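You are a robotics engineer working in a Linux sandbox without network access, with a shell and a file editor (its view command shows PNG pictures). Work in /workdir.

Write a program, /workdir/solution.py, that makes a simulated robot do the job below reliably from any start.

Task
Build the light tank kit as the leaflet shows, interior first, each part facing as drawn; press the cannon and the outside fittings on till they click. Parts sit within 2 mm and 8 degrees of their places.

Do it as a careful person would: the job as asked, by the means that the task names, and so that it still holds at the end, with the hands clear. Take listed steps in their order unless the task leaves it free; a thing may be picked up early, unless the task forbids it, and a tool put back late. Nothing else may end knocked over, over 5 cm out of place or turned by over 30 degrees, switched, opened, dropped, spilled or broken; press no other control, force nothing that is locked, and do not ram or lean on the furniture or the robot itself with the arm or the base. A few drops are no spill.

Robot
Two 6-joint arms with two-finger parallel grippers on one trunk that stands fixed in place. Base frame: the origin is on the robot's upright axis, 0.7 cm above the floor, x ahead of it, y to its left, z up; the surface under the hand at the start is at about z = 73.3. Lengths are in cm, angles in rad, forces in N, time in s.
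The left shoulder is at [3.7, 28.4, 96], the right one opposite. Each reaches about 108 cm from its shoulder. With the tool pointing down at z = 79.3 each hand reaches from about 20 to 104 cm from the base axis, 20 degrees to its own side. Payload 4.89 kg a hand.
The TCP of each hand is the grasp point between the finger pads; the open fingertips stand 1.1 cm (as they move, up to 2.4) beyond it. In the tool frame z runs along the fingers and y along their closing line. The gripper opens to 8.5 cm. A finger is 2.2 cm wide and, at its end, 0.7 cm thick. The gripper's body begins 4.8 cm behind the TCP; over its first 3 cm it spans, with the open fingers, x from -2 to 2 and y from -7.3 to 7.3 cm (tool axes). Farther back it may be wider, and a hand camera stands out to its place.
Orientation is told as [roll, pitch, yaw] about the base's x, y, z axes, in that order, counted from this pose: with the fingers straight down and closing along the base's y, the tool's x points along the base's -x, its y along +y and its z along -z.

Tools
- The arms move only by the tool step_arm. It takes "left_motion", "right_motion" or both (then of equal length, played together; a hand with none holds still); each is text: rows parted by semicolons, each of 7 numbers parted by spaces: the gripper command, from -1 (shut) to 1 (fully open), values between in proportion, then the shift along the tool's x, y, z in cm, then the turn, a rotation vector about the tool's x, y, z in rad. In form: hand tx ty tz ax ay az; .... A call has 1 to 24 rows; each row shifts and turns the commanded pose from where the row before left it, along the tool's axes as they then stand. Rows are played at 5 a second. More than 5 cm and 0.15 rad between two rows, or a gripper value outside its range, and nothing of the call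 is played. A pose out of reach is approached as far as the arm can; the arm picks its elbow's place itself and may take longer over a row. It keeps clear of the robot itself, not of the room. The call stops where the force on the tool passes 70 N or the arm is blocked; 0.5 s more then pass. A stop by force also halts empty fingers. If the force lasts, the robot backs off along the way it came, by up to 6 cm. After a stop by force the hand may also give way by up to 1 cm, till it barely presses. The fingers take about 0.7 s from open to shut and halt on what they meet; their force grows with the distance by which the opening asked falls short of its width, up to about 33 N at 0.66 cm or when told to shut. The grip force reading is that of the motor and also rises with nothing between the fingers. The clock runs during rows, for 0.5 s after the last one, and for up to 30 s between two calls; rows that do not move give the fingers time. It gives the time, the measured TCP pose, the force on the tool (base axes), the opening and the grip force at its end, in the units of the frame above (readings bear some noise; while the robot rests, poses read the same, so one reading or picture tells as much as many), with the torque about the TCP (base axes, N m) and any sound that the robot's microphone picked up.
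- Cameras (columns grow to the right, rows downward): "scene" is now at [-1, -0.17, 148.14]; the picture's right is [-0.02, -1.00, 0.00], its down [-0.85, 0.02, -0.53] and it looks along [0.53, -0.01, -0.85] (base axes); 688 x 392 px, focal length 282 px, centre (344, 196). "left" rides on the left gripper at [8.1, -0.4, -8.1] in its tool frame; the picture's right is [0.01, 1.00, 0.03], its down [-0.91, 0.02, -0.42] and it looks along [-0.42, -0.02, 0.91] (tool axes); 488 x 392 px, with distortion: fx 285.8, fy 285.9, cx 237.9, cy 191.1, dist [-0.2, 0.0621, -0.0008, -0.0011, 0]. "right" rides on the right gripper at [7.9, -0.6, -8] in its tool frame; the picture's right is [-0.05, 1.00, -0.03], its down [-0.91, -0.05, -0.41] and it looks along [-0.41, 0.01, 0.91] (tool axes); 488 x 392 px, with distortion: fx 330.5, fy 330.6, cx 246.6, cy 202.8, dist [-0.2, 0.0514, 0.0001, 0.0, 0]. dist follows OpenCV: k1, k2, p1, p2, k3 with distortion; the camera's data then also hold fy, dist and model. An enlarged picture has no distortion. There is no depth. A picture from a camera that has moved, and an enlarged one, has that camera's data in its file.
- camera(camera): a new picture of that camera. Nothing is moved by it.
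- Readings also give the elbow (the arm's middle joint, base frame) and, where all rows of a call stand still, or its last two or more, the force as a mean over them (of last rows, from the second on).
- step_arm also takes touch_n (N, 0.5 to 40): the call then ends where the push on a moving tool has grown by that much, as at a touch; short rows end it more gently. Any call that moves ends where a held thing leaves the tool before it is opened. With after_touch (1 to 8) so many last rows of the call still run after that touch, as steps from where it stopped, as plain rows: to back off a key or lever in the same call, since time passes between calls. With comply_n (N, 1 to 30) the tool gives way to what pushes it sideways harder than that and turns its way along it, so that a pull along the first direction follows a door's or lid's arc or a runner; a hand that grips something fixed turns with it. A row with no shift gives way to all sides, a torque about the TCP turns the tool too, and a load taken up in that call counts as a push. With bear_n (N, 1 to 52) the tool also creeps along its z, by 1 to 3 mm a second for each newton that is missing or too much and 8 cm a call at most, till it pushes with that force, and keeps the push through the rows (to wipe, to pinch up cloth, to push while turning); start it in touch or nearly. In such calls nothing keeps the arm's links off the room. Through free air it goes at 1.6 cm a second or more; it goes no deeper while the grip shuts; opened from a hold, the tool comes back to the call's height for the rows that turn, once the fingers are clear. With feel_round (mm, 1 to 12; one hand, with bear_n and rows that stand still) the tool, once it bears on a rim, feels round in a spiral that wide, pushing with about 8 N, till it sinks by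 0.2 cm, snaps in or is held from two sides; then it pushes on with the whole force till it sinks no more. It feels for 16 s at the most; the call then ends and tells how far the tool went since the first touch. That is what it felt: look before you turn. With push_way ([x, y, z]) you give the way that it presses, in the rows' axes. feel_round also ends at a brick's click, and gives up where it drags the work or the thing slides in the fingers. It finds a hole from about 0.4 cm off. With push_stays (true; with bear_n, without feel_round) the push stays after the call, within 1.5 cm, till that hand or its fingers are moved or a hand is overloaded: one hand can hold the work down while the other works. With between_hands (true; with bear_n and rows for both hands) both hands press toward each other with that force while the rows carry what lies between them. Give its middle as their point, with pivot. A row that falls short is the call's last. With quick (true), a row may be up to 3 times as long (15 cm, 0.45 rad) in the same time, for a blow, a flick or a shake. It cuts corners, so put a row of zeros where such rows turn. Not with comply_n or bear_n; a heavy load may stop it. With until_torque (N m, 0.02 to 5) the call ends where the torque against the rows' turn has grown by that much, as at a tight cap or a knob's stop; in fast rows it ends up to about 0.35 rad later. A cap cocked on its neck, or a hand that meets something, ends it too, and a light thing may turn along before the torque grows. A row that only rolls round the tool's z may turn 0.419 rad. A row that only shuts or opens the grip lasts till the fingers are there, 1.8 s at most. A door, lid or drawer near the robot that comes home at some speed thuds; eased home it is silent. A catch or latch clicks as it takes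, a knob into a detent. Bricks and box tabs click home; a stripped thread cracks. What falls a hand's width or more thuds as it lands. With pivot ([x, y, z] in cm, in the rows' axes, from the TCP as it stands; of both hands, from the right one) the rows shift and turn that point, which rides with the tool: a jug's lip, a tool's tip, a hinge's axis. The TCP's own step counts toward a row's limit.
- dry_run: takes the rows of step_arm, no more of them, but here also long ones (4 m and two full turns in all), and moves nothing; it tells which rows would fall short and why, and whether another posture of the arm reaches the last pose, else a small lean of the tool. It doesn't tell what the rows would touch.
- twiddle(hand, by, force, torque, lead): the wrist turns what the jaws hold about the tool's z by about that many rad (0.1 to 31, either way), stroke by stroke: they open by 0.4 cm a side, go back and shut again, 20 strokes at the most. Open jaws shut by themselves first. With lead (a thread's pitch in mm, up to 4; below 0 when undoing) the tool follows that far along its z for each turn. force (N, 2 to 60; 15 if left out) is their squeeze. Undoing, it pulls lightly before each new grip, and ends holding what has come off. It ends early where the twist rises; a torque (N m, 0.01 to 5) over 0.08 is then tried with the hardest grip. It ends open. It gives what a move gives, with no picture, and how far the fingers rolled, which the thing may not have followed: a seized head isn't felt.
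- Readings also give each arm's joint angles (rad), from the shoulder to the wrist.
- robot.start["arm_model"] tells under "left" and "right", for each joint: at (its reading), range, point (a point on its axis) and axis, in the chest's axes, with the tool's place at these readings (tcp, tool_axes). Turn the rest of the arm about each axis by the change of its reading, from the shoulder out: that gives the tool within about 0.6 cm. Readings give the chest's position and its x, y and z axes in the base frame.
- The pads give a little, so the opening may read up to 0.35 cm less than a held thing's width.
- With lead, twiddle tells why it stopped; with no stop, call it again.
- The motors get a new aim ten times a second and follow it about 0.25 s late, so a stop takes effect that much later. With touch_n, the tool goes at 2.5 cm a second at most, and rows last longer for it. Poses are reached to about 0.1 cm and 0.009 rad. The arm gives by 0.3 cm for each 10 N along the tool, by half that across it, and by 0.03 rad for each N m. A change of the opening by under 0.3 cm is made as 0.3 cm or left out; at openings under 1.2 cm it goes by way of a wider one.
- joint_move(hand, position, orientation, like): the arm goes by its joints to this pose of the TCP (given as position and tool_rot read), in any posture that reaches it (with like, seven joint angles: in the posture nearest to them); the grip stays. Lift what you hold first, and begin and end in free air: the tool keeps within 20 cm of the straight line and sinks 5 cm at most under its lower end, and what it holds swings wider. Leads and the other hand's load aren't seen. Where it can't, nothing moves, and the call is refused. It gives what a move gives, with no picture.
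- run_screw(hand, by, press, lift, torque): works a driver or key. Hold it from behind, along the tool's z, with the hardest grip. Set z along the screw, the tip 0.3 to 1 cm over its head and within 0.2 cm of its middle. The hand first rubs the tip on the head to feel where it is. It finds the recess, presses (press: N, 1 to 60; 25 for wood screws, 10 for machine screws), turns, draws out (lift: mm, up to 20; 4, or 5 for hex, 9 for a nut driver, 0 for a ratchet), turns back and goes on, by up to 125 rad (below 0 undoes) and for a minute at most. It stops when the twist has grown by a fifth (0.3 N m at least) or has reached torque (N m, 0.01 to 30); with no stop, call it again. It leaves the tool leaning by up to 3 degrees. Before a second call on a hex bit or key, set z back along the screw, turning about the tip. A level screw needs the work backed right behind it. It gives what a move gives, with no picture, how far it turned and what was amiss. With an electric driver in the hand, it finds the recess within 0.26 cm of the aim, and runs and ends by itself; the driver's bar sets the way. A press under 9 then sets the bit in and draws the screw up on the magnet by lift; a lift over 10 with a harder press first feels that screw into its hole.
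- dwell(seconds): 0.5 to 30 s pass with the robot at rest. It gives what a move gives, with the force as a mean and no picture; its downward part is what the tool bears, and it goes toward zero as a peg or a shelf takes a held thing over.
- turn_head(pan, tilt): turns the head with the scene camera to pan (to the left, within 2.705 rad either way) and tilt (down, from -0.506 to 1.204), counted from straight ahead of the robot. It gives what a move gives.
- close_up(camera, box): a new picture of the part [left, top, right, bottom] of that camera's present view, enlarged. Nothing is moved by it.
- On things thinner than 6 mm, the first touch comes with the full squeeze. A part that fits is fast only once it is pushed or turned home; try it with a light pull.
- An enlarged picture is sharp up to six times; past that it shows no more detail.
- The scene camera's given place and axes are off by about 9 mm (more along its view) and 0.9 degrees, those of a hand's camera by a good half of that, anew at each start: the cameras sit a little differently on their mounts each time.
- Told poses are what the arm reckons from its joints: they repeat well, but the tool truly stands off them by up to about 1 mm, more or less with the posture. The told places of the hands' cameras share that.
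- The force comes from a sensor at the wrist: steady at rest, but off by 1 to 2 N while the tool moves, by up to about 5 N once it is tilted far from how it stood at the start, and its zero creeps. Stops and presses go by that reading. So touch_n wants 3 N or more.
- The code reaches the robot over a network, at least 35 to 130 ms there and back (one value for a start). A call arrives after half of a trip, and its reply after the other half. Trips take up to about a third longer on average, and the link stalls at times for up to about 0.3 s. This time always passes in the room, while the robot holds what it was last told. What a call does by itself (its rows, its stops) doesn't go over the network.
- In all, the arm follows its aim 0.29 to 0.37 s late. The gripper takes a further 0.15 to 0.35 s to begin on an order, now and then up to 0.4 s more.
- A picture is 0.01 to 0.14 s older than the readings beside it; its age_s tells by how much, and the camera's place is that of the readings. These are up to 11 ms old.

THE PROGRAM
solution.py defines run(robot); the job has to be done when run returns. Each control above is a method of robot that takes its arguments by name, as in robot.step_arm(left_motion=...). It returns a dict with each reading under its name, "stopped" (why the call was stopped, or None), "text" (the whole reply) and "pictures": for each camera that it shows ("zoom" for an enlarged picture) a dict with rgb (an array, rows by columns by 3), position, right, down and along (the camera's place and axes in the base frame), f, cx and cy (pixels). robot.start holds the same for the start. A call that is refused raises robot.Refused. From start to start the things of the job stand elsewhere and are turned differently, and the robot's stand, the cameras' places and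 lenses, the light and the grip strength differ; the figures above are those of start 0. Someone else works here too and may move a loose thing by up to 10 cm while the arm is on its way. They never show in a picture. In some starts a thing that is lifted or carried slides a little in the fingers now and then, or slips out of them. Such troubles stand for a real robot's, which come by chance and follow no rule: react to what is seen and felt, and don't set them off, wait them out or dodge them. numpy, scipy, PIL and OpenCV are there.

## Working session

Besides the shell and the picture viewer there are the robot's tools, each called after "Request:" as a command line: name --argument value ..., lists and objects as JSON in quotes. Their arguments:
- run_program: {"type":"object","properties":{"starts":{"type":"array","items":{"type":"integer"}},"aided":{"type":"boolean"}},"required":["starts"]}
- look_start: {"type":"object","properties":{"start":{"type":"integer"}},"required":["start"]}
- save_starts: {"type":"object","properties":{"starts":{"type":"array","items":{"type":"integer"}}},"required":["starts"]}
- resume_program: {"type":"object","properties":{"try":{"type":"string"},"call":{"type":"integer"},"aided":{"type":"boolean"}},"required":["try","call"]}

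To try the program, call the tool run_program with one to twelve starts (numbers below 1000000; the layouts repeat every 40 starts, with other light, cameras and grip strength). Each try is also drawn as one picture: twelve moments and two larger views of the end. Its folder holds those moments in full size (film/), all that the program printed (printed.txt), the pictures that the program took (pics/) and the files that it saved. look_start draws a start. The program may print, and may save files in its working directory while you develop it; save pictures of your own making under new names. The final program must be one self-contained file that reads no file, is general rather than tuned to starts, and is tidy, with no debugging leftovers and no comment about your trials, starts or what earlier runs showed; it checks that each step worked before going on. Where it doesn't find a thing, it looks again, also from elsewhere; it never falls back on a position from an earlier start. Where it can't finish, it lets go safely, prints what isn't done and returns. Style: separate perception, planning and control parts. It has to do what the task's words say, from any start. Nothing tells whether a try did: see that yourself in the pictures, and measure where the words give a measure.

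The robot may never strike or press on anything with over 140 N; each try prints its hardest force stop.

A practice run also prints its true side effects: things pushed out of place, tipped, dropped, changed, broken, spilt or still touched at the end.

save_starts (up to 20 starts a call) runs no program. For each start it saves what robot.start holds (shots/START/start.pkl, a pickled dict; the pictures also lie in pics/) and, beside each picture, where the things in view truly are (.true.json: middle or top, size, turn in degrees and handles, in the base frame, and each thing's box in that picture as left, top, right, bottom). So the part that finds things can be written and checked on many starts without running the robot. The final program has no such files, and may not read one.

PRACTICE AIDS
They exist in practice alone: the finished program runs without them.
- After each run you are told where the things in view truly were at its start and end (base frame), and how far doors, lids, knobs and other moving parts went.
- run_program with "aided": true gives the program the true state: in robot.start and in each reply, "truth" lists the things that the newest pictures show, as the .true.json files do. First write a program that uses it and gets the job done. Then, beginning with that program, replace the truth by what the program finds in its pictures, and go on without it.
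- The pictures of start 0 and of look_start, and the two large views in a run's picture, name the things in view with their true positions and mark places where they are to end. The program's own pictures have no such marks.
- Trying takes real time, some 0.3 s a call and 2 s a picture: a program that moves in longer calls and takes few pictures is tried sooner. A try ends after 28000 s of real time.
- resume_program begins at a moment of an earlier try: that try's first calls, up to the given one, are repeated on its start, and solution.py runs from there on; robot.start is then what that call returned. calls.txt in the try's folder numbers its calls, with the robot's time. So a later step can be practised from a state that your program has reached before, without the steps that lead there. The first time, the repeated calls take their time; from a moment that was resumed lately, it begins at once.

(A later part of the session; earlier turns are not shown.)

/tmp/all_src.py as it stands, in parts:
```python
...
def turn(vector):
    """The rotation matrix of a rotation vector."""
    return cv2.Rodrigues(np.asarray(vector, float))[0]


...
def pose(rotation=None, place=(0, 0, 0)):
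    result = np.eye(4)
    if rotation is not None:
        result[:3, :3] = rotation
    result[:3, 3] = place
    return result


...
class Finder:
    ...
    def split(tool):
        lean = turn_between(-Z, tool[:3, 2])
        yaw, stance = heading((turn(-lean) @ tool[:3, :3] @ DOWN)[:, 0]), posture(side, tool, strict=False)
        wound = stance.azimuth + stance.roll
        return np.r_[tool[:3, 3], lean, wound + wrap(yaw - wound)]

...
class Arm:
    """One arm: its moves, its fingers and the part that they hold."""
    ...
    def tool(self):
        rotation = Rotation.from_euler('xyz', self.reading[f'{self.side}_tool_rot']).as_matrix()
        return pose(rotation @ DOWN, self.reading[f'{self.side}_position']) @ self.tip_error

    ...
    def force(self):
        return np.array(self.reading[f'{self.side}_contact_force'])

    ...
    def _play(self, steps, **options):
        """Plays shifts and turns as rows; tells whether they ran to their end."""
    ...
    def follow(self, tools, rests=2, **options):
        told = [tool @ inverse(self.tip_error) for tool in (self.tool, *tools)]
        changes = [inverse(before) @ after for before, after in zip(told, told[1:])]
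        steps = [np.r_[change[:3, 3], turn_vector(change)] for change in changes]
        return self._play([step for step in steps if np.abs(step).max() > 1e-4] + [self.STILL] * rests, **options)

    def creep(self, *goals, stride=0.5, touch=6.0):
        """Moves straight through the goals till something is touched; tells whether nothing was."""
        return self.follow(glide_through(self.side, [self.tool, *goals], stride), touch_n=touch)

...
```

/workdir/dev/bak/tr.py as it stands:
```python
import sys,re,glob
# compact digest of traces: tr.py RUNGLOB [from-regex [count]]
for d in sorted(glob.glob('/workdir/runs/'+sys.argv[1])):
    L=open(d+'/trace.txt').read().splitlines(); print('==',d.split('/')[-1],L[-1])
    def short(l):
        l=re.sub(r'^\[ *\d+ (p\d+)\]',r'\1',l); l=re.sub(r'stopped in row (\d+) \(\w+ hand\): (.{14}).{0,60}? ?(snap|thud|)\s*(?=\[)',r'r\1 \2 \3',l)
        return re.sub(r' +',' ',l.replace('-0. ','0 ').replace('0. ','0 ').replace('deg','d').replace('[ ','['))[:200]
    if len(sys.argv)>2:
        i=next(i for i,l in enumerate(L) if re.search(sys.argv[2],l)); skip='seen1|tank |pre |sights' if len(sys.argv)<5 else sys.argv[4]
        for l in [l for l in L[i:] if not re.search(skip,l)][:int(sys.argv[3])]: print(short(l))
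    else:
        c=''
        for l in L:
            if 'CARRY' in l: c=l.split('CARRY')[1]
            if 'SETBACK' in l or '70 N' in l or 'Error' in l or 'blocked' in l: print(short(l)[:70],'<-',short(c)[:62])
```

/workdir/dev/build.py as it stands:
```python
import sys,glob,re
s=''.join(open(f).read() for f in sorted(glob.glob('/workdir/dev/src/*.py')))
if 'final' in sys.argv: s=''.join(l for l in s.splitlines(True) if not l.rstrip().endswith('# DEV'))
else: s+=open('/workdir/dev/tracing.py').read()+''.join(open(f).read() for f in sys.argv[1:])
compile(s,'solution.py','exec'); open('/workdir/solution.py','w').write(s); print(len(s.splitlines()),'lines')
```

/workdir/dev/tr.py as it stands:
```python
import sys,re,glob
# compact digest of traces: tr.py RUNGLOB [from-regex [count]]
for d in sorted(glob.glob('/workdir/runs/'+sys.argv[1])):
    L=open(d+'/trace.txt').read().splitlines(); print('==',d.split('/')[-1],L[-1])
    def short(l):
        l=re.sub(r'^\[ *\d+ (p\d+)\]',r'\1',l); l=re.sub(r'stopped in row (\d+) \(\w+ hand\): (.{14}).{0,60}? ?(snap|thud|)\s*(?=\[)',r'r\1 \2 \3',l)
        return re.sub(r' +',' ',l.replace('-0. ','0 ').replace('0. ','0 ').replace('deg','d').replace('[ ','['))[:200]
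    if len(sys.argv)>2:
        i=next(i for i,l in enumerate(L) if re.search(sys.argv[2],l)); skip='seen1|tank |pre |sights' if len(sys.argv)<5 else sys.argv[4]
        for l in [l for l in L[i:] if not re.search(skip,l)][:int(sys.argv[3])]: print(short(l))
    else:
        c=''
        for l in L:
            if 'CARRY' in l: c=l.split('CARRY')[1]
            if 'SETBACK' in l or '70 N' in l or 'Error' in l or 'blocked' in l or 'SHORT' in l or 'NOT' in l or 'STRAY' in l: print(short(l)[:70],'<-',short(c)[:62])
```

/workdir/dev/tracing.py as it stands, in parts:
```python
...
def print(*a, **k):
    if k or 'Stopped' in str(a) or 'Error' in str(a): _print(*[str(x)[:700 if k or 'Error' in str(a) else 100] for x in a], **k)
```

```bash
cd /workdir/dev && cat > x_tap.py <<'EOF'


def run(robot):
    import builtins
    P=builtins.print
    arm=Arm(robot,'right'); arm.asked_opening=0; R=arm.tool[:3,:3]; H=turn(Z*np.radians(-79)); c=np.array([47.34,-13.33,0])
    def log(tag=''):
        T={t['name']:t for t in robot.close_up(camera='right',box=[200,190,300,270])['truth']}
        P(tag,((arm.tool[:3,3]-c)@H-87.2*Z).round(2),(arm.force@H).round(0),arm.opening,arm.clicked,*[(T[k]['centre'],T[k]['tilt'],T[k].get('turn',T[k].get('yaw'))) for k in ('tank turret','model searchlight') if k in T])
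    p=c+H@[.06,.04,0]
    arm.follow([pose(R,p+88.2*Z)]); log(); arm.creep(pose(R,p+88.1*Z),pose(R,p+87.0*Z),stride=.1,touch=4); log()
    for k in range(2):
        arm._play([np.r_[0,0,.2,0,0,0],arm.STILL])
    log()
    for a in (0.08,-0.16,0.08):
        arm._play([np.r_[0,0,0,0,0,a/2]]*2+[arm.STILL]); log('twist')
        if arm.clicked: break
EOF
python build.py x_tap.py; cat src/c_shapes.py | sed -n '/def turret_solids/,/def hatch_solids/p'; python tr.py '021_start29' 'searchlight' 60 | tail -70 | cut -c1-220
```

```text
2528 lines
def turret_solids():
    corners = [(x, side * y) for side in SIDES
               for x, y in ((-3.26, 1.78), (-2.3, 2.76), (1.51, 2.76), (2.79, 1.59))]
    return [Solid('green', [(x, y, z) for x, y in corners for z in (0.72, 2.67)]),
            block('green', 2.3, 1.8, (0, 0.72)), block('green', (2.0, 5.19), 1.4, (0.03, 0.6)),
            peg(-1.2, 0.91, 2.7), peg(0.6, -1.69, 2.7), peg(1.7, -1.69, 2.7),
            *(peg(4.0, side * 0.65, 0.6) for side in SIDES), *holes(1.3, 0)]


def cannon_solids():
    barrel = [rod('tan', 0.45, 1.15, 1.85, X), rod('green', 0.26, 1.85, 7.85, X),
              rod('iron', 0.31, 7.85, 8.45, X)]
    return [block('tan', 1.15, 1.3, (0, 1.8)), *(piece.at(z=1.12) for piece in barrel), *holes(0, 0.65)]


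def cupola_solids():
    window = block('black', (1.3, 1.38), 0.24, (0.58, 0.92))
    return [lathe('green', [(1.35, 0), (1.35, 1.11), (1.05, 1.45), (0.5, 1.6)], facets=32), *holes(0, 0),
            *(window.moved(pose(turn(Z * k * np.pi / 4))) for k in range(8))]


def searchlight_solids():
    return [block('black', 1.1, 0.6, (0, 0.8)), *holes(0.55, 0),
            lathe('black', [(0.5, -0.9), (0.7, -0.5), (0.7, 0.92)], X).at(z=1.4),
            lathe('glass', [(0.6, 0.92), (0.3, 1.04)], X).at(z=1.4)]


def hatch_solids():
== 021_start29 [2232 p201] END
p33 seen2 radiator 0.80 [56.6 28.2 77.2] t0; crate 0.79 [58.6 16. 76.1] t0; gearbox 0.75 [56.5 21.9 77.1] t0 | unseen []
p33 CARRY gearbox left c0.8 t0/0 Y z1.85 w3.46 f0.00 o1.1 SEAT
p34 held 3.48 [0.02 0 -0.01] [0 0 0.]d
p35 load 0.76 [0.05 -0.04 0 ] [-0.1 0 0.1]d*
p36 load 0.76 [-0.03 0.01 0 ] [0 0 -0.]d*
p36 left r14 changed by as [49.95 -17.89 81.15] [0.6, -0.1, 1.0] 3.48
p36 let go at [0.01 -0.01 -0.05] [ 0.2 0.4 179.8]d 3.48
p37 seated 0.75 [0.01 0.02 0 ] [0 0 0.1]d* | 0.76 [0.01 0.02 0 ] [0.1 -0.3 0.1]d
p37 BUILT gearbox
p39 seen2 cannon 0.72 [37.3 14. 76.2] t0; seat 0.65 [33.2 14.8 77.2] t0 | unseen []
p39 CARRY seat right c1.2 t0/0 Y z0.36 w2.65 f0.00 o1.1 SEAT
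p40 held 2.64 [-0.02 0 0.03] [0 0 0.]d
p41 load 0.60 [0.05 0.03 0 ] [0 0 0.1]d*
p42 load 0.48 [-0.05 0.03 0 ] [0 0 0.1]d*
p42 right r12 changed by as [49.31 -14.67 79.66] [0.5, 0.2, 0.7] 2.64
p42 let go at [-0.05 -0.01 -0.05] [0 0 0.1]d 2.64
p43 seated 0.43 [0.03 0.01 0 ] [0 0 0.4]d* | 0.30 [1.84 0 0.61] [-0.1 -31.2 0.2]d
p43 BUILT seat
p45 seen2 shell bin 0.57 [42.1 -55.4 76.3] t0 | unseen []
p45 CARRY shell bin right c1.1 t0/0 Y z1.26 w3.26 f0.00 o1.1 SEAT
p46 held 3.23 [-0.02 0 -0.02] [0 0 0.]d
p47 load 0.71 [-0.03 0.02 0 ] [-0.1 0.1 0.1]d*
p48 load 0.72 [0.01 0.01 0 ] [0 0 -0.]d*
p48 right r12 changed by as [48.52 -10.68 80.6 ] [0.1, 0.0, 0.7] 3.23
p48 let go at [-0.03 0 0.01] [0.3 -0.1 0.4]d 3.23
p49 seated 0.71 [-0.01 -0.01 0 ] [0 0 0.6]d* | 0.70 [-0.02 0 0.02] [0.2 0.4 0.5]d
p49 BUILT shell bin
p51 seen2 engine 0.64 [56.3 -39. 77.2] t0 | unseen []
p51 CARRY engine right c0.7 t0/0 Y z1.91 w3.46 f0.00 o1.1 SEAT
p52 held 3.43 [0.03 0 0 ] [0 0 0.]d
p53 load 0.75 [0.02 0.01 0 ] [0 0.2 -0.1]d*
p54 load 0.72 [-0.03 0.03 0 ] [0 0 0.1]d*
p54 right r12 changed by as [47.56 -5.56 81.18] [0.2, 0.4, 0.4] 3.43
p54 let go at [0.04 0.03 -0.05] [0.1 -0.1 0.1]d 3.43
p55 seated 0.67 [0.03 0.03 0 ] [0 0.1 0 ]d* | 0.63 [0.03 0.03 -0.02] [-0.1 0 0.1]d
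p55 BUILT engine
p57 seen2 radiator 0.76 [56.5 28.2 77.2] t0 | unseen []
p57 CARRY radiator left c0.9 t0/0 Y z2.26 w3.67 f0.00 o1.1 SEAT
p58 held 3.67 [0.05 0 0.02] [0 0 0.]d
p59 load 0.77 [-0.06 -0.04 0 ] [0 -0.1 0.1]d*
p60 load 0.52 [0.04 0 0 ] [0 0 0.1]d*
p60 left r13 changed by as [46.79 -1.53 81.5 ] [-0.5, 0.4, 1.0] 3.67
p60 let go at [0.04 0.03 -0.03] [ -0.4 0 -179.9]d 3.67
p61 seated 0.51 [0.01 0.03 0 ] [0 0 0.3]d* | 0.51 [0.04 0.04 0 ] [0.2 -0.6 0.4]d
p61 BUILT radiator
p63 seen2 fuel cell 0.79 [36.7 -4. 77.2] t0 | unseen []
p63 CARRY fuel cell right c1.0 t0/0 Y z1.85 w3.67 f0.00 o1.1 SEAT
p64 held 3.67 [0 0 0.04] [0 0 0.]d
p65 load 0.74 [0.01 0.04 0 ] [0 0 -0.2]d*
p66 load 0.77 [-0.01 0.01 0 ] [0 0 -0.]d*
p66 right r12 changed by as [46.5 0.07 81.11] [0.4, 0.5, 0.9] 3.67
p66 let go at [0 0.03 0.01] [ 0.3 0.2 -179.8]d 3.67
p67 seated 0.69 [0 0.02 0 ] [0 0 -0.2]d* | 0.68 [-0.04 0.03 0.01] [0.2 0.8 -0.3]d
p67 BUILT fuel cell
p69 seen2 nose deck 0.77 [36.8 -24.9 76.5] t0; turret 0.78 [45.2 -30.2 77. ] t0 | unseen []
p69 CARRY nose deck right c3.3 t0/0 X z0.83 w5.91 f0.22 o1.1 SEAT
p70 held 5.92 [0.02 0 0.02] [0 0 0.]d
p71 load 0.55 [0.04 0.02 0 ] [-0.7 0.1 -0.1]d*
p72 load 0.65 [-0.05 0.01 0 ] [-0.4 0 0 ]d*
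p72 right r11 changed by as [49.56 -17.6 82.66] [0.2, -0.1, 0.7] 5.87
```

Request:
resume_program --try "021_start29" --call 337 --aided true

```text
start 29: the program ran to its end; ended at 738 s after 13 calls; force stops 0; side effects: tk light is still touched; picture: runs/024_start29/film.png
truly, at the start (base frame, cm): tank lower hull middle [48.3, -9.4, 77.9], turned -79.0 degrees; model gearbox middle [56.6, 21.9, 77.0], turned 92.0 degrees; model seat middle [33.2, 14.8, 77.2], turned -140.0 degrees; shell bin middle [42.1, -55.4, 76.3], turned 117.0 degrees; model engine middle [56.4, -38.9, 77.1], turned 151.0 degrees; model radiator middle [56.6, 28.2, 77.1], turned -167.0 degrees; model fuel cell middle [36.7, -3.9, 77.0], turned -148.0 degrees; tank nose deck middle [37.0, -24.9, 76.5], turned 164.0 degrees; tank turret deck middle [39.7, -43.2, 76.5], turned 131.0 degrees; tank grille deck middle [47.9, 24.5, 76.2], turned 83.0 degrees; tank exhaust deck middle [47.9, 15.4, 76.6], turned -85.0 degrees; tank turret middle [45.2, -30.2, 77.0], turned -81.0 degrees; model cannon middle [37.3, 14.0, 76.2], turned 102.0 degrees; tank cupola middle [39.7, 23.1, 76.1], turned 96.0 degrees; model searchlight middle [51.6, -49.5, 75.1], turned -52.0 degrees; round tank hatch middle [55.7, 7.2, 76.0], turned 1.0 degrees
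truly, at the end (base frame, cm): tank lower hull middle [48.3, -9.4, 77.9], turned -79.0 degrees; model engine middle [47.5, -5.4, 78.7], turned -79.0 degrees; tank nose deck middle [49.8, -17.5, 81.0], turned -79.0 degrees; tank turret deck middle [48.7, -11.5, 81.0], turned -79.0 degrees; tank grille deck middle [47.6, -5.9, 80.7], turned -79.0 degrees; tank exhaust deck middle [46.6, -0.6, 81.1], turned -79.0 degrees; tank turret middle [49.0, -12.6, 83.3], turned -78.0 degrees; model cannon middle [50.4, -19.3, 83.2], turned -78.0 degrees; tank cupola middle [39.7, 23.1, 76.1], turned 96.0 degrees; model searchlight middle [47.4, -13.1, 86.1], turned -79.0 degrees; round tank hatch middle [55.7, 7.2, 76.0], turned 1.0 degrees; model locker middle [58.6, 16.0, 76.1], turned 180.0 degrees; model fuel drum middle [27.9, -12.4, 75.3], turned 67.0 degrees; model locker middle [57.7, -50.0, 75.3], turned 91.0 degrees; model fuel drum middle [58.3, -24.5, 76.2], turned 172.0 degrees; light tank board middle [46.6, -8.2, 74.9], turned -92.0 degrees
 [0.04 0.02 0.96] [-1. -0.  0.] 1.41 False ([48.9, -12.5, 83.3], 0, -78.0) ([47.3, -13.1, 86.5], 0, -80.0)
 [0.03 0.1  0.71] [-0.  0.  1.] 1.41 False ([48.9, -12.6, 83.3], 0, -78.0) ([47.4, -13.1, 86.2], 0, -80.0)
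 [0.03 0.14 0.59] [ 1. -1.  8.] 1.41 False ([48.9, -12.6, 83.3], 0, -78.0) ([47.4, -13.1, 86.1], 0, -80.0)
twist [0.02 0.13 0.57] [ 0. -1.  7.] 1.41 False ([49.0, -12.6, 83.3], 0, -78.0) ([47.4, -13.1, 86.1], 0, -84.0)
twist [0.02 0.15 0.56] [-0. -0.  7.] 1.41 False ([49.0, -12.6, 83.3], 0, -78.0) ([47.4, -13.1, 86.1], 1, -75.0)
twist [0.01 0.1  0.55] [ 0. -0.  7.] 1.41 False ([49.0, -12.6, 83.3], 0, -78.0) ([47.4, -13.1, 86.1], 0, -79.0)
```

```bash
cd /workdir/dev && cat > x_tap.py <<'EOF'


def run(robot):
    import builtins
    P=builtins.print
    arm=Arm(robot,'right'); arm.asked_opening=0; R=arm.tool[:3,:3]; H=turn(Z*np.radians(-79)); c=np.array([47.34,-13.33,0])
    def log(tag=''):
        T={t['name']:t for t in robot.close_up(camera='right',box=[200,190,300,270])['truth']}
        P(tag,((arm.tool[:3,3]-c)@H-87.2*Z).round(2),(arm.force@H).round(0),arm.clicked,*[(T[k]['centre'],T[k]['tilt'],T[k].get('turn',T[k].get('yaw'))) for k in ('tank turret','model searchlight') if k in T])
    p=c+H@[.06,.04,0]
    arm.follow([pose(R,p+88.2*Z)]); arm.creep(pose(R,p+88.1*Z),pose(R,p+87.0*Z),stride=.1,touch=4); log()
    arm._play([arm.STILL]*10, bear_n=12, feel_round=4); log('feel'); P(arm.reading['stopped'], arm.reading['text'][:300])
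    if arm.tool[2,3]>87.5:
        for k in range(8):
            arm._play([np.r_[0,0,.3,0,0,0],arm.STILL]); log()
            if arm.clicked or arm.force[2]>52: break
EOF
python build.py x_tap.py
```

```text
2527 lines
```

Request:
resume_program --try "021_start29" --call 337 --aided true

```text
start 29: the program ran to its end; ended at 757 s after 19 calls; force stops 0; side effects: tk light is still touched; picture: runs/025_start29/film.png
truly, at the start (base frame, cm): tank lower hull middle [48.3, -9.4, 77.9], turned -79.0 degrees; model gearbox middle [56.6, 21.9, 77.0], turned 92.0 degrees; model seat middle [33.2, 14.8, 77.2], turned -140.0 degrees; shell bin middle [42.1, -55.4, 76.3], turned 117.0 degrees; model engine middle [56.4, -38.9, 77.1], turned 151.0 degrees; model radiator middle [56.6, 28.2, 77.1], turned -167.0 degrees; model fuel cell middle [36.7, -3.9, 77.0], turned -148.0 degrees; tank nose deck middle [37.0, -24.9, 76.5], turned 164.0 degrees; tank turret deck middle [39.7, -43.2, 76.5], turned 131.0 degrees; tank grille deck middle [47.9, 24.5, 76.2], turned 83.0 degrees; tank exhaust deck middle [47.9, 15.4, 76.6], turned -85.0 degrees; tank turret middle [45.2, -30.2, 77.0], turned -81.0 degrees; model cannon middle [37.3, 14.0, 76.2], turned 102.0 degrees; tank cupola middle [39.7, 23.1, 76.1], turned 96.0 degrees; model searchlight middle [51.6, -49.5, 75.1], turned -52.0 degrees; round tank hatch middle [55.7, 7.2, 76.0], turned 1.0 degrees
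truly, at the end (base frame, cm): tank lower hull middle [48.5, -9.2, 77.9], turned -79.0 degrees; tank nose deck middle [50.1, -17.2, 81.0], turned -79.0 degrees; tank turret deck middle [49.0, -11.3, 81.0], turned -79.0 degrees; tank grille deck middle [47.9, -5.7, 80.7], turned -79.0 degrees; tank exhaust deck middle [46.8, -0.4, 81.1], turned -79.0 degrees; tank turret middle [49.3, -12.4, 83.3], turned -77.0 degrees; model cannon middle [50.9, -19.1, 83.1], turned -77.0 degrees; tank cupola middle [39.8, 23.1, 76.1], turned 96.0 degrees; model searchlight middle [47.7, -13.0, 85.4], turned -79.0 degrees; round tank hatch middle [55.7, 7.1, 76.0], turned 1.0 degrees; model locker middle [58.6, 16.0, 76.1], turned 180.0 degrees; model fuel drum middle [27.9, -12.4, 75.3], turned 67.0 degrees; model locker middle [57.7, -50.0, 75.3], turned 91.0 degrees; model fuel drum middle [58.3, -24.5, 76.2], turned 172.0 degrees; light tank board middle [46.6, -8.2, 74.9], turned -92.0 degrees; tank leaflet middle [75.8, -16.0, 87.7], turned -97.0 degrees
 [0.07 0.09 0.7 ] [-0.  0.  1.] False ([49.0, -12.6, 83.3], 0, -78.0) ([47.4, -13.1, 86.2], 0, -80.0)
feel [0.01 0.44 0.47] [-8. -1.  7.] False ([49.2, -12.4, 83.3], 1, -77.0) ([47.7, -13.0, 86.0], 2, -79.0)
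None clock: 748.2
left_position: [29.98, 39.99, 107.94]
left_tool_rot: [-0.005, 0.0, 0.007]
left_contact_force: [-0.4, 0.4, 0.3]
left_mean force: [-0.41, 0.34, 0.2]
left_wrist_torque: [-0.02, -0.07, -0.02]
left_opening: 8.47
left_grasp_force: 0.1
left_joint angles: [-0.511, -0.747, 0.0, 2.19, 1.44, 1.566
 [-0.01  0.42  0.46] [-6. -1. 12.] False ([49.2, -12.4, 83.3], 1, -77.0) ([47.7, -13.0, 86.0], 2, -79.0)
 [-0.01  0.42  0.42] [-8. -1. 19.] False ([49.2, -12.4, 83.3], 1, -77.0) ([47.7, -13.0, 86.0], 2, -79.0)
 [-0.01  0.43  0.4 ] [-7. -3. 27.] False ([49.2, -12.4, 83.3], 0, -77.0) ([47.7, -13.0, 86.0], 2, -79.0)
 [0.   0.44 0.4 ] [-6. -5. 34.] False ([49.2, -12.4, 83.3], 0, -77.0) ([47.7, -13.0, 86.0], 2, -79.0)
 [0.   0.44 0.39] [-6. -7. 42.] False ([49.3, -12.4, 83.3], 0, -77.0) ([47.7, -13.0, 86.0], 2, -79.0)
 [0.01 0.44 0.37] [-6. -8. 47.] False ([49.3, -12.4, 83.3], 0, -77.0) ([47.7, -13.0, 85.9], 2, -79.0)
 [-0.03  0.37 -0.18] [ -4. -11.  43.] True ([49.3, -12.4, 83.3], 0, -77.0) ([47.7, -13.0, 85.4], 0, -79.0)
```

```bash
cd /workdir/dev && python - <<'EOF'
import glob,re
for f in sorted(glob.glob('../runs/0[12]*/trace.txt')):
    run=f.split('/')[2]
    if run[:3]<'016': continue
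    L=open(f).read().split('\n'); cur=None
    for l in L:
        m=re.search(r'CARRY (.*?) (left|right) .*SEAT',l)
        if m: cur=m.group(1); n=0; ls=[]
        if cur and ' load ' in l: n+=1
        if cur and ('let go' in l or 'pegs' in l):
            if n>2: print(run,cur,n-1,l[:90])
            cur=None
EOF
cat tracing.py | head -90
```

```text
020_start15 hatch 6 [2038 p145] SETBACK it does not go onto its pegs
020_start15 hatch 6 [2990 p168] SETBACK it does not go onto its pegs
020_start15 hatch 6 [3270 p191] SETBACK it does not go onto its pegs
020_start15 hatch 6 [3549 p214] SETBACK it does not go onto its pegs
020_start15 hatch 6 [3841 p237] SETBACK it does not go onto its pegs
020_start15 hatch 6 [4126 p260] SETBACK it does not go onto its pegs
020_start15 hatch 6 [4407 p283] SETBACK it does not go onto its pegs
020_start15 hatch 6 [4711 p306] SETBACK it does not go onto its pegs
020_start15 hatch 6 [4993 p329] SETBACK it does not go onto its pegs
020_start15 hatch 6 [5299 p352] SETBACK it does not go onto its pegs
020_start15 hatch 6 [5585 p375] SETBACK it does not go onto its pegs
020_start15 hatch 6 [5992 p398] SETBACK it does not go onto its pegs
020_start18 cupola 6 [2149 p126] SETBACK it does not go onto its pegs
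020_start18 drum 6 [3753 p173]   let go at [-0.03  0.37  6.06] [0.2 0.2 0.2]deg 0.0
020_start18 drum 4 [4682 p199]   let go at [-0.2   0.42  3.59] [   0.1   -0.2 -179.9]deg 0.0
020_start18 drum 6 [6081 p222]   let go at [0.01 0.38 3.79] [ 0.2  0.2 -0.2]deg 0.0
020_start18 drum 4 [6955 p245]   let go at [-0.07  2.61 -5.67] [   0.4    0.2 -179.7]deg 0.0
021_start18 drum 2 [1681 p175]   let go at [ 0.    0.11 -0.05] [   0.1    0.3 -180. ]deg 3.36
021_start29 searchlight 6 [1192 p132] SETBACK it does not go onto its pegs


# ---- development tracing (not part of the final program) ----
import time as _time, pickle as _pickle, traceback as _tb
from PIL import Image as _Image
np.set_printoptions(suppress=True, precision=2, linewidth=200)
_LOG = open('trace.txt', 'w'); _T0 = _time.time(); _N = [0]; _REC = []; _B = [None]; _TRUTH = {}
def _say(*a): print('[%4d p%d]' % (_time.time() - _T0, _N[0]), *a, file=_LOG, flush=True)
def _d(a, b):
    o = inverse(b) @ a; return '%s %sdeg' % (o[:3, 3], np.degrees(turn_vector(o)).round(1))
def _name(shape): return next((p.kind.name for p in _B[0].world.parts if p.shape is shape), '?')
def _state():
    w = _B[0].world
    box = lambda b: (b.shape.low, b.shape.high, b.pose)
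    return w and dict(t=box(w.table), b=box(w.board), l=w.leaflet.pose, h=w.tank.pose, size=w.parts[0].size if w.parts else 1,
                      parts=[(p.body and p.body.pose, p.built_in) for p in w.parts],
                      arms={k: (a.tool, a.opening, a.part and w.parts.index(a.part), a.grasp and (a.grasp.hold, a.grasp.width)) for k, a in _B[0].arms.items()},
                      errors=_B[0].eyes.errors, greens=dict(_B[0].eyes.greens))
class _Robot:
    def __init__(s, r): s.r = r; s.start = r.start; s.Refused = r.Refused
    def __getattr__(s, n):
        def f(**k):
            if _N[0] > 420: raise RuntimeError('dev picture limit')
            r = getattr(s.r, n)(**k)
            for c, p in r.get('pictures', {}).items():
                _N[0] += 1
                _REC.append(dict(n=_N[0], cam=k.get('camera'), pic={a: b for a, b in p.items() if a != 'rgb'}, state=_state(), truth=r.get('truth'), where=[x.name for x in _tb.extract_stack()][-9:]))
            if n == 'step_arm' and (r['stopped'] or r.get('heard') or 'bear_n' in k or 'push' in [x.name for x in _tb.extract_stack(limit=4)]):
                side = 'left' if 'left_motion' in k else 'right'
                _say('     ', side, 'bear%s' % k['bear_n'] if 'bear_n' in k else 'push' * ('touch_n' not in k), str(r['stopped'] or '')[:95].replace('the force on the tool ', ''), r.get('heard', ''), np.array(r[side + '_position']), r[side + '_contact_force'], r[side + '_opening'])
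            return r
        return f
def _wrap(owner, name, after=None, before=None):
    old = owner[name] if isinstance(owner, dict) else getattr(owner, name)
    def new(*a, **k):
        if before: before(*a, **k)
        r = old(*a, **k)
        if after: after(r, *a, **k)
        return r
    owner.__setitem__(name, new) if isinstance(owner, dict) else setattr(owner, name, new)
_G = globals()
_wrap(Builder, '__init__', before=lambda s, r: _B.__setitem__(0, s))
_wrap(_G, 'measure_hull', lambda r, *a: r and _say('CAL', r[0].pose[:3, 3], '%.2f size %.4f' % (np.degrees(heading(r[0].pose[:3, 0])), r[1]), ' '.join('%s%.2f' % x for x in measure_hull.seen[0]), measure_hull.seen[1], {k: _d(e, np.eye(4)) for k, e in r[2].items()}))
_wrap(_G, 'sight_parts', lambda r, v, *a: _say(' seen%d' % len(v), '; '.join('%s %.2f' % (p.kind.name, s.likeness) + (' %s t%d' % (s.body.middle.round(1), np.degrees(np.arccos(min(s.body.pose[2, 2], 1))))) * bool(len(v) > 1 or s.likeness < .45) for p, s in r.items()), '| unseen', [p.kind.name for p in a[1] if p not in r]))
def _carry(c, *a):
    if not c: return _say(' NO CARRY')
    if isinstance(c, Drag): return _say('DRAG', c.part.kind.name, c.side, 't%d' % np.degrees(tilt(c.tool)), c.tool[:3, 2], c.way)
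    h = c.grasp.hold
    _say('CARRY %s %s c%.1f t%d/%d %s z%.2f w%.2f f%.2f o%.1f %s' % (c.part.kind.name, c.side, c.cost, np.degrees(tilt(c.part.body.pose @ h)), np.degrees(tilt(c.goal.pose @ h)), 'XYZ'[np.abs(h[:3, 1]).argmax()], apply(h, [0, 0, fingertip(c.grasp.width)])[2], c.grasp.width, c.fall, c.opening - c.grasp.width, 'SEAT' if c.seats else 'MOVE %s' % c.goal.middle))
_wrap(_G, 'next_move', _carry)
_wrap(Builder, 'pick_up', lambda r, s, arm, c: _say('  held %.2f' % arm.opening, _d(arm.grasp.hold, c.grasp.hold)))
_wrap(_G, 'sight_load', lambda r, v, load, tool, t: _say('  load', ' | '.join('%.2f %s' % (s.likeness, _d(s.body.pose @ inverse(load.pose) @ tool, tool)) + '*' * (s.body is r) for s in sight_load.seen)))
_wrap(_G, 'sight_seated', lambda r, v, p, w: _say('  seated' + ' NOT' * (not sits(r, p, w)), ' | '.join('%.2f %s' % (s.likeness, _d(s.body.pose, w.seated(p).pose)) + '*' * (s.body is r) for s in sight_seated.seen)))
_wrap(_G, 'sight_stray', lambda s, v, p, *a: _say(' STRAY %s %.2f' % (p.kind.name, s.likeness), s.body and (s.body.middle.round(1), s.body.pose[:3, 2])))
_wrap(Arm, 'follow', lambda r, a, tools, **k: r and np.abs(a.tool - tools[-1])[:3, 3].max() > .6 and _say('  SHORT', a.side, tools[-1][:3, 3], _d(a.tool, tools[-1]), np.array(posture(a.side, tools[-1], False)[:3])))
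def _sighting(r, body, *a, **k):
    caller = _tb.extract_stack(limit=3)[0].name; w = _B[0].world
    if caller == 'sight_load_and_tank': _say('  tank %.2f' % r.likeness, _d(body.pose, w.tank.pose))
    if caller == 'still_there': _say('  pre %.2f' % r.likeness, [_d(body.pose, b.pose) for b in w.things() if b.shape is body.shape][0])
_wrap(_G, 'sighting', _sighting)
_wrap(Arm, 'let_go', before=lambda a: _say('  let go at', _d(a.load.pose, _B[0].world.tank.pose @ a.part.seat), a.opening))
_wrap(Builder, 'calibrate_fingers', lambda r, s: _say('TIPS', [a.tip_error[2, 3].round(3) for a in s.arms.values()]))
_wrap(_G, 'touching_poses', lambda r, p, *a: _say(' TOUCH', p.kind.name, r and (r[0][0], r[0][1][:3, 3], tilt(r[0][1]).round(2))))
_wrap(Builder, 'press_on', lambda r, s, p: _say(' TOPPRESS', r))
_wrap(World, 'build_in', lambda r, w, p: _say('BUILT', p.kind.name))
_wrap(Setback, '__init__', before=lambda s, *a: _say('SETBACK', *a))
_run = run
def run(robot):
    try: _run(_Robot(robot))
    except Exception: print(_tb.format_exc()[-900:]); _say(_tb.format_exc())
    finally:
        _pickle.dump(_REC, open('rec.pkl', 'wb')); _say('END')
_print = print
def print(*a, **k):
    if k or 'Stopped' in str(a) or 'Error' in str(a): _print(*[str(x)[:700 if k or 'Error' in str(a) else 100] for x in a], **k)
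```

```bash
cd /workdir/dev && python tr.py '020_start15' 'CARRY hatch' 22 | cut -c1-150 | head -60; python tr.py '021_start15' 'CARRY hatch' 22 | cut -c1-150 | head -30
```

```text
== 020_start15 [6007 p398] END
p137 CARRY hatch left c1.9 t0/0 X z0.31 w2.22 f0.00 o1.1 SEAT
p138 held 2.20 [0 0 0.02] [0 0 0.]d
p139 load 0.84 [-0.04 0.01 0 ] [0 0 0.]d*
p140 load 0.72 [-0.05 -0.01 0 ] [0 0 -0.]d*
p140 left r10 changed by as [41.02 -6.32 83.37] [1.2, 0.7, 0.6] 2.2
p140 left push [41.03 -6.33 83.35] [-0.1, 1.6, 7.4] 2.2
p140 left push [41.04 -6.32 83.35] [-1.0, 1.0, 13.8] 2.2
p140 left push [41.05 -6.31 83.34] [-2.0, 1.6, 18.7] 2.2
p140 left push [41.05 -6.31 83.34] [0.1, 1.7, 20.6] 2.2
p140 left push [41.07 -6.33 83.35] [-0.8, 2.9, 12.4] 2.2
p140 left bear3 [41.09 -6.33 83.34] [0.6, 1.2, 2.9] 2.2
p140 left push [41.09 -6.3 83.33] [-0.5, 0.4, 9.0] 2.2
p140 left push [41.09 -6.3 83.32] [-1.4, 1.1, 16.2] 2.2
p140 left push [41.09 -6.31 83.31] [-0.2, 2.2, 23.3] 2.2
p140 left push [41.09 -6.32 83.29] [-1.5, 3.7, 29.8] 2.2
p140 left push [41.11 -6.31 82.98] [-0.9, 0.4, 29.2] 2.2
p140 left push [41.11 -6.33 82.9 ] [-1.7, 1.0, 34.5] 2.2
p140 left push [41.12 -6.33 82.89] [-2.9, 2.1, 42.1] 2.2
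p140 left push [41.11 -6.34 82.89] [-1.8, 3.9, 48.8] 2.2
p140 left push [41.12 -6.33 82.89] [-2.1, 1.0, 50.6] 2.2
p140 left push [41.12 -6.34 82.88] [-3.1, 2.0, 55.4] 2.2
p140 left push [41.13 -6.34 82.89] [-3.4, 2.8, 29.2] 2.2
== 021_start15 [1889 p237] END
p168 CARRY hatch left c1.9 t0/0 Y z0.31 w2.21 f0.00 o1.1 SEAT
p169 held 2.20 [-0.01 0 0.02] [0 0 0.]d
p170 load 0.82 [-0.03 0 0 ] [0 0 -0.]d*
p171 load 0.73 [0.03 -0.04 0 ] [0 0 -0.]d*
p171 left r10 changed by as [41.01 -6.28 83.33] [1.6, 1.1, 1.3] 2.2
p171 let go at [0.01 -0.01 0.13] [ 0.2 0.4 120 ]d 2.2
p172 seated NOT 0.59 [-0.06 0.06 0 ] [0 0 0.1]d | 0.86 [-0.09 0.38 -0.57] [2.4 0.2 0.2]d*
p172 TOUCH hatch ('right', array([41.01, -6.34, 84.28]), np.float64(0.0))
p172 right r10 changed by as [41.04 -6.34 84.42] [-0.4, 0.2, 1.2] 0.0
p172 right push [41.04 -6.34 84.42] [-0.6, -0.1, 0.8] 0.0
p172 right bear3 [41.04 -6.33 84.41] [-0.5, -0.3, 3.0] 0.0
p172 right push [41.05 -6.33 84.39] [-2.2, -1.5, 10.7] 0.0
p172 right push [41.03 -6.32 84.38] [-0.9, -1.8, 15.6] 0.0
p172 right push [41.02 -6.33 84.35] [-1.8, -0.4, 23.1] 0.0
p172 right push [41.04 -6.33 84.33] [-2.8, -1.4, 30.3] 0.0
p172 right push snap [41.01 -6.36 84.23] [-5.6, -2.5, 36.7] 0.0
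p172 right push [41.02 -6.35 84.25] [-3.4, -2.2, 17.1] 0.0
p172 right bear3 [41.01 -6.35 84.28] [-0.4, 0.1, 1.0] 0.0
p172 TOPPRESS True
p172 BUILT hatch
p174 seen2 crate 0.75 [57. 23.9 74.7] t0 | unseen []
p174 CARRY crate left c1.1 t0/0 X z0.55 w4.70 f0.00 o1.1 SEAT
```

```bash
cd /workdir/dev && cat t40.py; cat t25.py; cat lib.py; cat ed.py
```

```text
from lib import *
import collections
for d in sorted(glob.glob('/workdir/runs/01[4-8]_*')+glob.glob('/workdir/runs/02*')):
    try: R=rec(os.path.basename(d))
    except Exception as e: continue
    parts=None
    for n,p in R.items():
        if 'sight_load_and_tank' not in p['where'] or 'sight_load_and_tank' in R[n-1]['where']: continue
        s=p['state']; tool,op,i,g=s['arms'][p['cam']]; parts=parts or kit_parts(s['size']); q=parts[i]; b=Body(q.shape,tool@inverse(g[0]))
        T=[t for t in p['truth'] or [] if t['name']==TN[q.kind.name] and np.linalg.norm(t['centre']-b.middle)<3]
        if not T: continue
        e=(T[0]['centre']-b.middle)@tool[:3,:3]
        if abs(e[2])>.22 or abs(e[0])>.3 or T[0]['tilt']>3: print(os.path.basename(d).replace('_start','/'),n,q.kind.name,e.round(2),T[0]['tilt'],end='; ')
# stray search replay: t25.py RUN n[,n] partname
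from lib import *
import time
R=rec(sys.argv[1]); ims=[]
for n in map(int,sys.argv[2].split(',')):
    V=[recview(R[n-1]),recview(R[n])]; W=recworld(R[n]); part=[p for p in W.parts if p.kind.name==sys.argv[3] and not p.built_in][0]
    spot=np.mean([v.on_level(v.size/2,W.level+1) for v in V],axis=0); t=time.time()
    s=sight_stray(V,part,spot,11,W)
    print(n,spot,'%.2f'%s.likeness,s.body.middle,s.body.pose[:3,2],sits(s.body,part,W),[(t['centre'],t['yaw'],t['tilt']) for t in R[n]['truth'] or [] if t['name']==TN[sys.argv[3]]],'%.0fs'%(time.time()-t))
    ims+=[draw(v,[s.body],[W.tank]) for v in V]
mont(ims,4,'v/a.png',scale=1 if len(ims)<3 else .8)
import re,sys
from util import *
def source(*pre): return ''.join(open(f).read() for f in sorted(glob.glob('/workdir/dev/src/*.py')) if not pre or os.path.basename(f)[0] in pre)
open('/tmp/all_src.py','w').write(source())
exec(compile(source(),'/tmp/all_src.py','exec'))
SCALES=np.load('/workdir/dev/scales.npy')*1.004
np.set_printoptions(suppress=True,precision=3,linewidth=170)
def draw(view,bodies,others=(),g=.7,k=1):
    im=np.ascontiguousarray(gam(view.rgb,g))
    if k!=1: im=cv2.resize(im,None,fx=k,fy=k,interpolation=cv2.INTER_CUBIC)
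    for b in bodies:
        m=EdgeMatch(b,view,0.06,[o for o in others if o is not b],gap=4)
        for p,f in zip(m.pixels,m.found()):
            cv2.circle(im,tuple(np.round(((p+.5)*k-.5)*16).astype(int)),14,(0,255,0) if f>.5 else (255,0,255),-1,cv2.LINE_AA,4)
    return im
def truepose(t,shape): 
    R=turn(Z*np.radians(t['yaw'])); return pose(R,np.array(t['centre'])-R@shape.middle)
NAMES={'hull':'tank lower hull','gearbox':'model gearbox','seat':'model seat','shell_bin':'shell bin','engine':'model engine','radiator':'model radiator','fuel_cell':'model fuel cell','nose_deck':'tank nose deck','turret_deck':'tank turret deck','grille_deck':'tank grille deck','exhaust_deck':'tank exhaust deck','turret':'tank turret','cannon':'model cannon','cupola':'tank cupola','searchlight':'model searchlight','hatch':'round tank hatch'}
MOS=(0,1,2,5,8,9,15,17,22,26,27,39)
def mosaic(st):
    L=loadrun(f'008_start{st}')['log']; w=[p for p in L if p['tag']=='wide'][0]; H,W=w['rgb'].shape[:2]
    big=cv2.resize(w['rgb'],None,fx=5,fy=5,interpolation=cv2.INTER_CUBIC); f,cx,cy=w['f']*5,w['cx']*5,w['cy']*5
    ref=big.copy()
    for p in L:
        if p['tag']!='tile': continue
        k=f/p['f']; M=np.array([[k,0,cx-.5-k*(p['cx']-.5)],[0,k,cy-.5-k*(p['cy']-.5)]])
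        im=cv2.warpAffine(p['rgb'],M,(5*W,5*H),flags=cv2.INTER_CUBIC,borderMode=cv2.BORDER_REPLICATE); m=cv2.warpAffine(np.ones(p['rgb'].shape[:2],np.uint8),M,(5*W,5*H),flags=cv2.INTER_NEAREST)>0
        big[m]=np.clip(im[m]*(ref[m].mean(0)/im[m].mean(0)),0,255)
    return dict(w,rgb=big,f=f,cx=cx,cy=cy),w,L[0]
TN={'gearbox':'model gearbox','seat':'model seat','shell bin':'shell bin','engine':'model engine','radiator':'model radiator','fuel cell':'model fuel cell','nose deck':'tank nose deck','turret deck':'tank turret deck','grille deck':'tank grille deck','exhaust deck':'tank exhaust deck','turret':'tank turret','cannon':'model cannon','cupola':'tank cupola','searchlight':'model searchlight','hatch':'round tank hatch','crate':'model locker','drum':'model fuel drum'}
def fakeworld(st):
    d=pickle.load(open('/workdir/dev/worlds.pkl','rb'))[st]; s=SCALES[st]; T=truth(st); rng=np.random.default_rng(st)
    bx=lambda q: Body(Shape([block('rust',*zip(q[0],q[1]))]),q[2])
    W=World(bx(d['t']),bx(d['b']),Body(Shape(leaflet_solids()),d['l']),Body(Shape(hull_solids()).scaled(s),d['h']),parts=kit_parts(s))
    for p in W.parts:
        t=T.get(TN[p.kind.name])
        if t:
            R=turn(Z*np.radians(t['yaw']))@(resting_turns(p.shape,1)[1] if t['tilt']>60 else np.eye(3)); c=np.array(t['centre'])
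            b=laid_at(p.shape,R,c)[0]; p.body=b.moved(shift(Z*(W.ground(b.points).max()-c[2])))
        else:
            while True:
                c=apply(W.board.pose,rng.uniform(W.board.shape.low-[2,12,0],W.board.shape.high+[6,0,0])); c[2]=W.level
                b=laid_at(p.shape,turn(Z*rng.uniform(0,7))@resting_turns(p.shape,1)[p.kind.name=='drum'],c)[0]
                if gap(apply(b.pose,b.shape.skeleton),W.things(),2)>1: break
            p.body=b.moved(shift(Z*(W.ground(b.points).max()-c[2])))
    return W
def rec(name):
    d=sorted(glob.glob(f'/workdir/runs/{name}'))[-1]; R=pickle.load(open(d+'/rec.pkl','rb'))
    f=[x for x in sorted(glob.glob(d+'/pics/*.png'),key=lambda x:int(os.path.basename(x).split('_')[0])) if not os.path.basename(x).startswith('000')]
    assert len(f)==len(R),(len(f),len(R))
    for p,x in zip(R,f): p['file']=x; p['T']={t['name']:t for t in (p['truth'] or [])}
    return {p['n']:p for p in R}
def recview(p):
    s=p['state']; c=p['cam']; A=s['arms']
    bl=arm_bodies(c,*A[c][:2])[:1] if c in A else [TRUNK]+[b for k in A for b in arm_bodies(k,*A[k][:2])]
    return View(dict(p['pic'],rgb=np.array(Image.open(p['file']).convert('RGB'))),s['errors'].get(c),bl,s['greens'].get(c))
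def recworld(p):
    d=p['state']; bx=lambda q: Body(Shape([block('rust',*zip(q[0],q[1]))]),q[2])
    W=World(bx(d['t']),bx(d['b']),Body(Shape(leaflet_solids()),d['l']),Body(Shape(hull_solids()).scaled(d['size']),d['h']),parts=kit_parts(d['size']))
    for part,(po,bi) in zip(W.parts,d['parts']):
        if bi: W.build_in(part)
        elif po is not None: part.body=Body(part.shape,po)
    return W
import glob
def sub(f,a,b):
    f=glob.glob(f'/workdir/dev/src/{f}_*.py')[0] if len(f)==1 else f
    s=open(f).read(); assert s.count(a)==1,(f,a,s.count(a)); open(f,'w').write(s.replace(a,b))
def between(f,a,z,b):
    f=glob.glob(f'/workdir/dev/src/{f}_*.py')[0] if len(f)==1 else f
    s=open(f).read(); assert s.count(a)==1,(f,a,s.count(a)); i=s.index(a); j=s.index(z,i+len(a)) if z else len(s); open(f,'w').write(s[:i]+b+s[j:])
```

```bash
cd /workdir/dev && python tr.py '021_start29' 'CARRY searchlight.*SEAT' 150 'push|tank|bear' | cut -c1-170 | head -60; python t40.py
```

```text
== 021_start29 [2232 p201] END
p124 CARRY searchlight right c1.2 t0/0 Y z0.38 w1.43 f0.00 o1.1 SEAT
p125 pre 0.76 [0.01 -0.01 0 ] [0 0.1 0 ]d
p125 held 1.41 [-0.05 0 0.05] [0 0 0.]d
p126 load 0.53 [-0.05 0.04 0 ] [0 0 -0.5]d*
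p127 load 0.59 [0.02 -0.02 0 ] [0 0 -0.1]d*
p127 right r7 changed by as [47.34 -13.33 87.86] [0.5, 0.3, 1.8] 1.41
p128 load 0.58 [0 0.01 0 ] [0 0 -0.2]d*
p128 right r8 changed by as [47.28 -13.33 87.87] [0.7, 0.4, 1.4] 1.41
p129 load 0.60 [-0.04 0.03 0 ] [0 0 -0.1]d*
p129 right r9 changed by as [47.37 -13.4 87.86] [0.3, 0.6, 1.4] 1.41
p130 load 0.50 [0.03 -0.06 0 ] [0 0 -0.]d*
p130 right r9 changed by as [47.26 -13.19 87.79] [0.6, 0.1, 0.8] 1.41
p131 load 0.64 [-0.02 0.04 0 ] [0 0 -0.]d*
p131 right r8 changed by as [47.5 -13.32 87.8 ] [-0.3, -0.3, 2.9] 1.41
p132 load 0.61 [-0.05 -0.01 0 ] [0 0 -0.]d*
p132 right r10 changed by as [47.18 -13.26 87.78] [0.2, 0.8, 1.1] 1.41
p132 SETBACK it does not go onto its pegs
p132 right r18 changed by as [36.53 -17.35 77.79] [0.2, 0.3, 0.3] 1.41
p132 let go at [ 1.98 -11.41 -9.47] [0.4 0 79. ]d 1.41
p143 seen1 crate 0.77; hatch 0.87; cupola 0.74; crate 0.65; drum 0.63; searchlight 0.66; drum 0.61 | unseen []
p145 seen2 searchlight 0.67 [36.3 -17.4 76.4] t0 | unseen []
p145 CARRY searchlight right c1.2 t0/0 Y z0.38 w1.43 f0.00 o1.1 SEAT
p146 pre 0.74 [0.05 0 0 ] [0 0.1 -0.2]d
p146 held 1.41 [-0.04 0 0 ] [0 0 0.]d
p147 load 0.44 [-0.23 0.03 0 ] [0 0 -0.2]d*
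p148 load 0.60 [0.01 -0.01 0 ] [0 0 -0.]d*
p148 right r9 changed by as [47.38 -13.09 87.51] [-0.2, 0.3, 1.4] 1.41
p148 let go at [-0.04 0.05 0.33] [0 0.2 -0.2]d 1.41
p149 seated NOT 0.55 [0.06 0.04 0 ] [0 0 -0.7]d | 0.79 [-0.2 0.05 0.57] [0.6 0.1 -0.3]d*
p149 TOUCH searchlight ('right', array([47.32, -13.16, 88.95]), np.float64(0.0))
p149 right r7 changed by as [47.33 -13.18 89.54] [-0.2, 0.1, 0.2] 0.0
p149 TOPPRESS False
p151 seen2 searchlight 0.43 [41.2 -15.5 76.1] t87 | unseen []
p153 seen4 searchlight 0.58 [41.2 -15.3 76. ] t86 | unseen []
p153 CARRY searchlight right c4.7 t11/10 X z1.31 w2.24 f0.00 o0.6 MOVE [35.63 -11.27 75.99]
p154 pre 0.70 [-0.04 0 0.05] [0 -0.9 0.2]d
p154 held 2.24 [-0.04 0 0.01] [0 0 0.]d
p154 right r18 changed by as [35.16 -11.72 78.28] [0.2, -0.1, 0.5] 2.24
p154 let go at [-4.71 -10.15 -8.51] [-32. 104.3 -110.5]d 2.24
p156 seen2 searchlight 0.68 [35.6 -11.2 76. ] t85 | unseen []
p158 seen4 searchlight 0.67 [35.6 -11.2 76. ] t86 | unseen []
p158 CARRY searchlight right c8.1 t26/59 X z0.80 w2.24 f0.22 o1.1 MOVE [35.63 -11.27 76.37]
p159 pre 0.76 [-0.06 0 0.02] [0 -0.3 0 ]d
p159 held 2.24 [-0.05 0 0.04] [0 0 0.]d
p159 right r17 changed by as [34.12 -9.74 77.48] [1.8, -4.1, 1.5] 2.24
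p159 let go at [-4.09 -11.02 -8.94] [ 0.3 0.3 -55.7]d 2.24
p161 seen2 searchlight 0.72 [35.6 -11.1 76.4] t0 | unseen []
p161 CARRY searchlight right c1.2 t0/0 Y z0.38 w1.43 f0.00 o1.1 SEAT
p162 pre 0.78 [0.05 0.05 0 ] [-0.1 -0.2 0.2]d
p162 held 1.41 [0.01 0 0 ] [0 0 0.]d
p163 load 0.57 [-0.05 0.02 0 ] [0 0 -0.]d*
p164 load 0.56 [-0.01 0.01 0 ] [0 0 -0.4]d*
p164 right r12 changed by as [47.31 -13.56 87.23] [0.1, 0.1, 1.2] 1.41
p164 let go at [-0.07 0.03 0.01] [0 0.2 0.5]d 1.41
p165 seated 0.75 [0 0.04 0 ] [0 0 0.1]d* | 0.75 [-0.01 0.03 0 ] [-0.3 0.4 0.3]d
p165 TOUCH searchlight ('right', array([47.15, -13.34, 88.95]), np.float64(0.0))
p165 right r11 changed by as [47.17 -13.4 88.93] [-0.4, 0.3, 1.3] 0.0
p165 TOPPRESS False
p167 seen2 searchlight 0.65 [47.4 -13.3 85.5] t0 | unseen []
014/1 31 gearbox [ 0.11 -0.01  0.3 ] 1; 014/17 133 cupola [-0.01 -0.07  0.06] 6; 014/17 149 cupola [-0.03 -0.04  0.1 ] 7; 014/17 165 cupola [-0.01 -0.03  0.04] 4; 014/2 29 gearbox [0.2  0.01 0.28] 0; 014/2 35 seat [-0.13  0.08  0.29] 2; 014/2 41 shell bin [-0.21  0.09  0.28] 1; 014/2 53 radiator [0.25 0.09 0.6 ] 1; 014/2 155 cupola [0.   0.13 0.06] 7; 014/22 55 engine [-0.05 -0.08  0.26] 1; 014/22 67 fuel cell [ 0.01 -0.06  0.23] 1; 014/22 97 turret [-0.02 -0.05  0.44] 2; 014/22 144 cupola [-0.07  0.02  0.09] 6; 014/22 150 hatch [-0.09  0.05  0.07] 8; 014/27 150 cupola [-0.05  0.02 -0.04] 5; 014/39 50 engine [0.16 0.05 0.41] 1; 014/39 221 cupola [-0.13  0.    0.11] 7; 014/39 235 cupola [-0.03  0.01  0.03] 4; 014/39 256 hatch [-0.08  0.02 -0.05] 4; 014/8 138 cupola [0.02 0.02 0.07] 5; 014/9 130 cupola [ 0.   -0.1  -0.08] 4; 016/2 55 radiator [0.28 0.05 0.22] 0; 016/39 58 radiator [0.16 0.05 0.42] 1; 018/10 127 turret [-0.22 -0.03  0.56] 1; 018/12 44 seat [-0.01 -0.03  0.29] 1; 018/2 70 engine [-0.25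  0.1   0.25] 0; 020/14 43 shell bin [0.02 0.07 0.53] 1; 021/21 59 radiator [ 0.02 -0.02  0.37] 0; 021/29 147 searchlight [ 0.03  0.03 -0.35] 2; 
```

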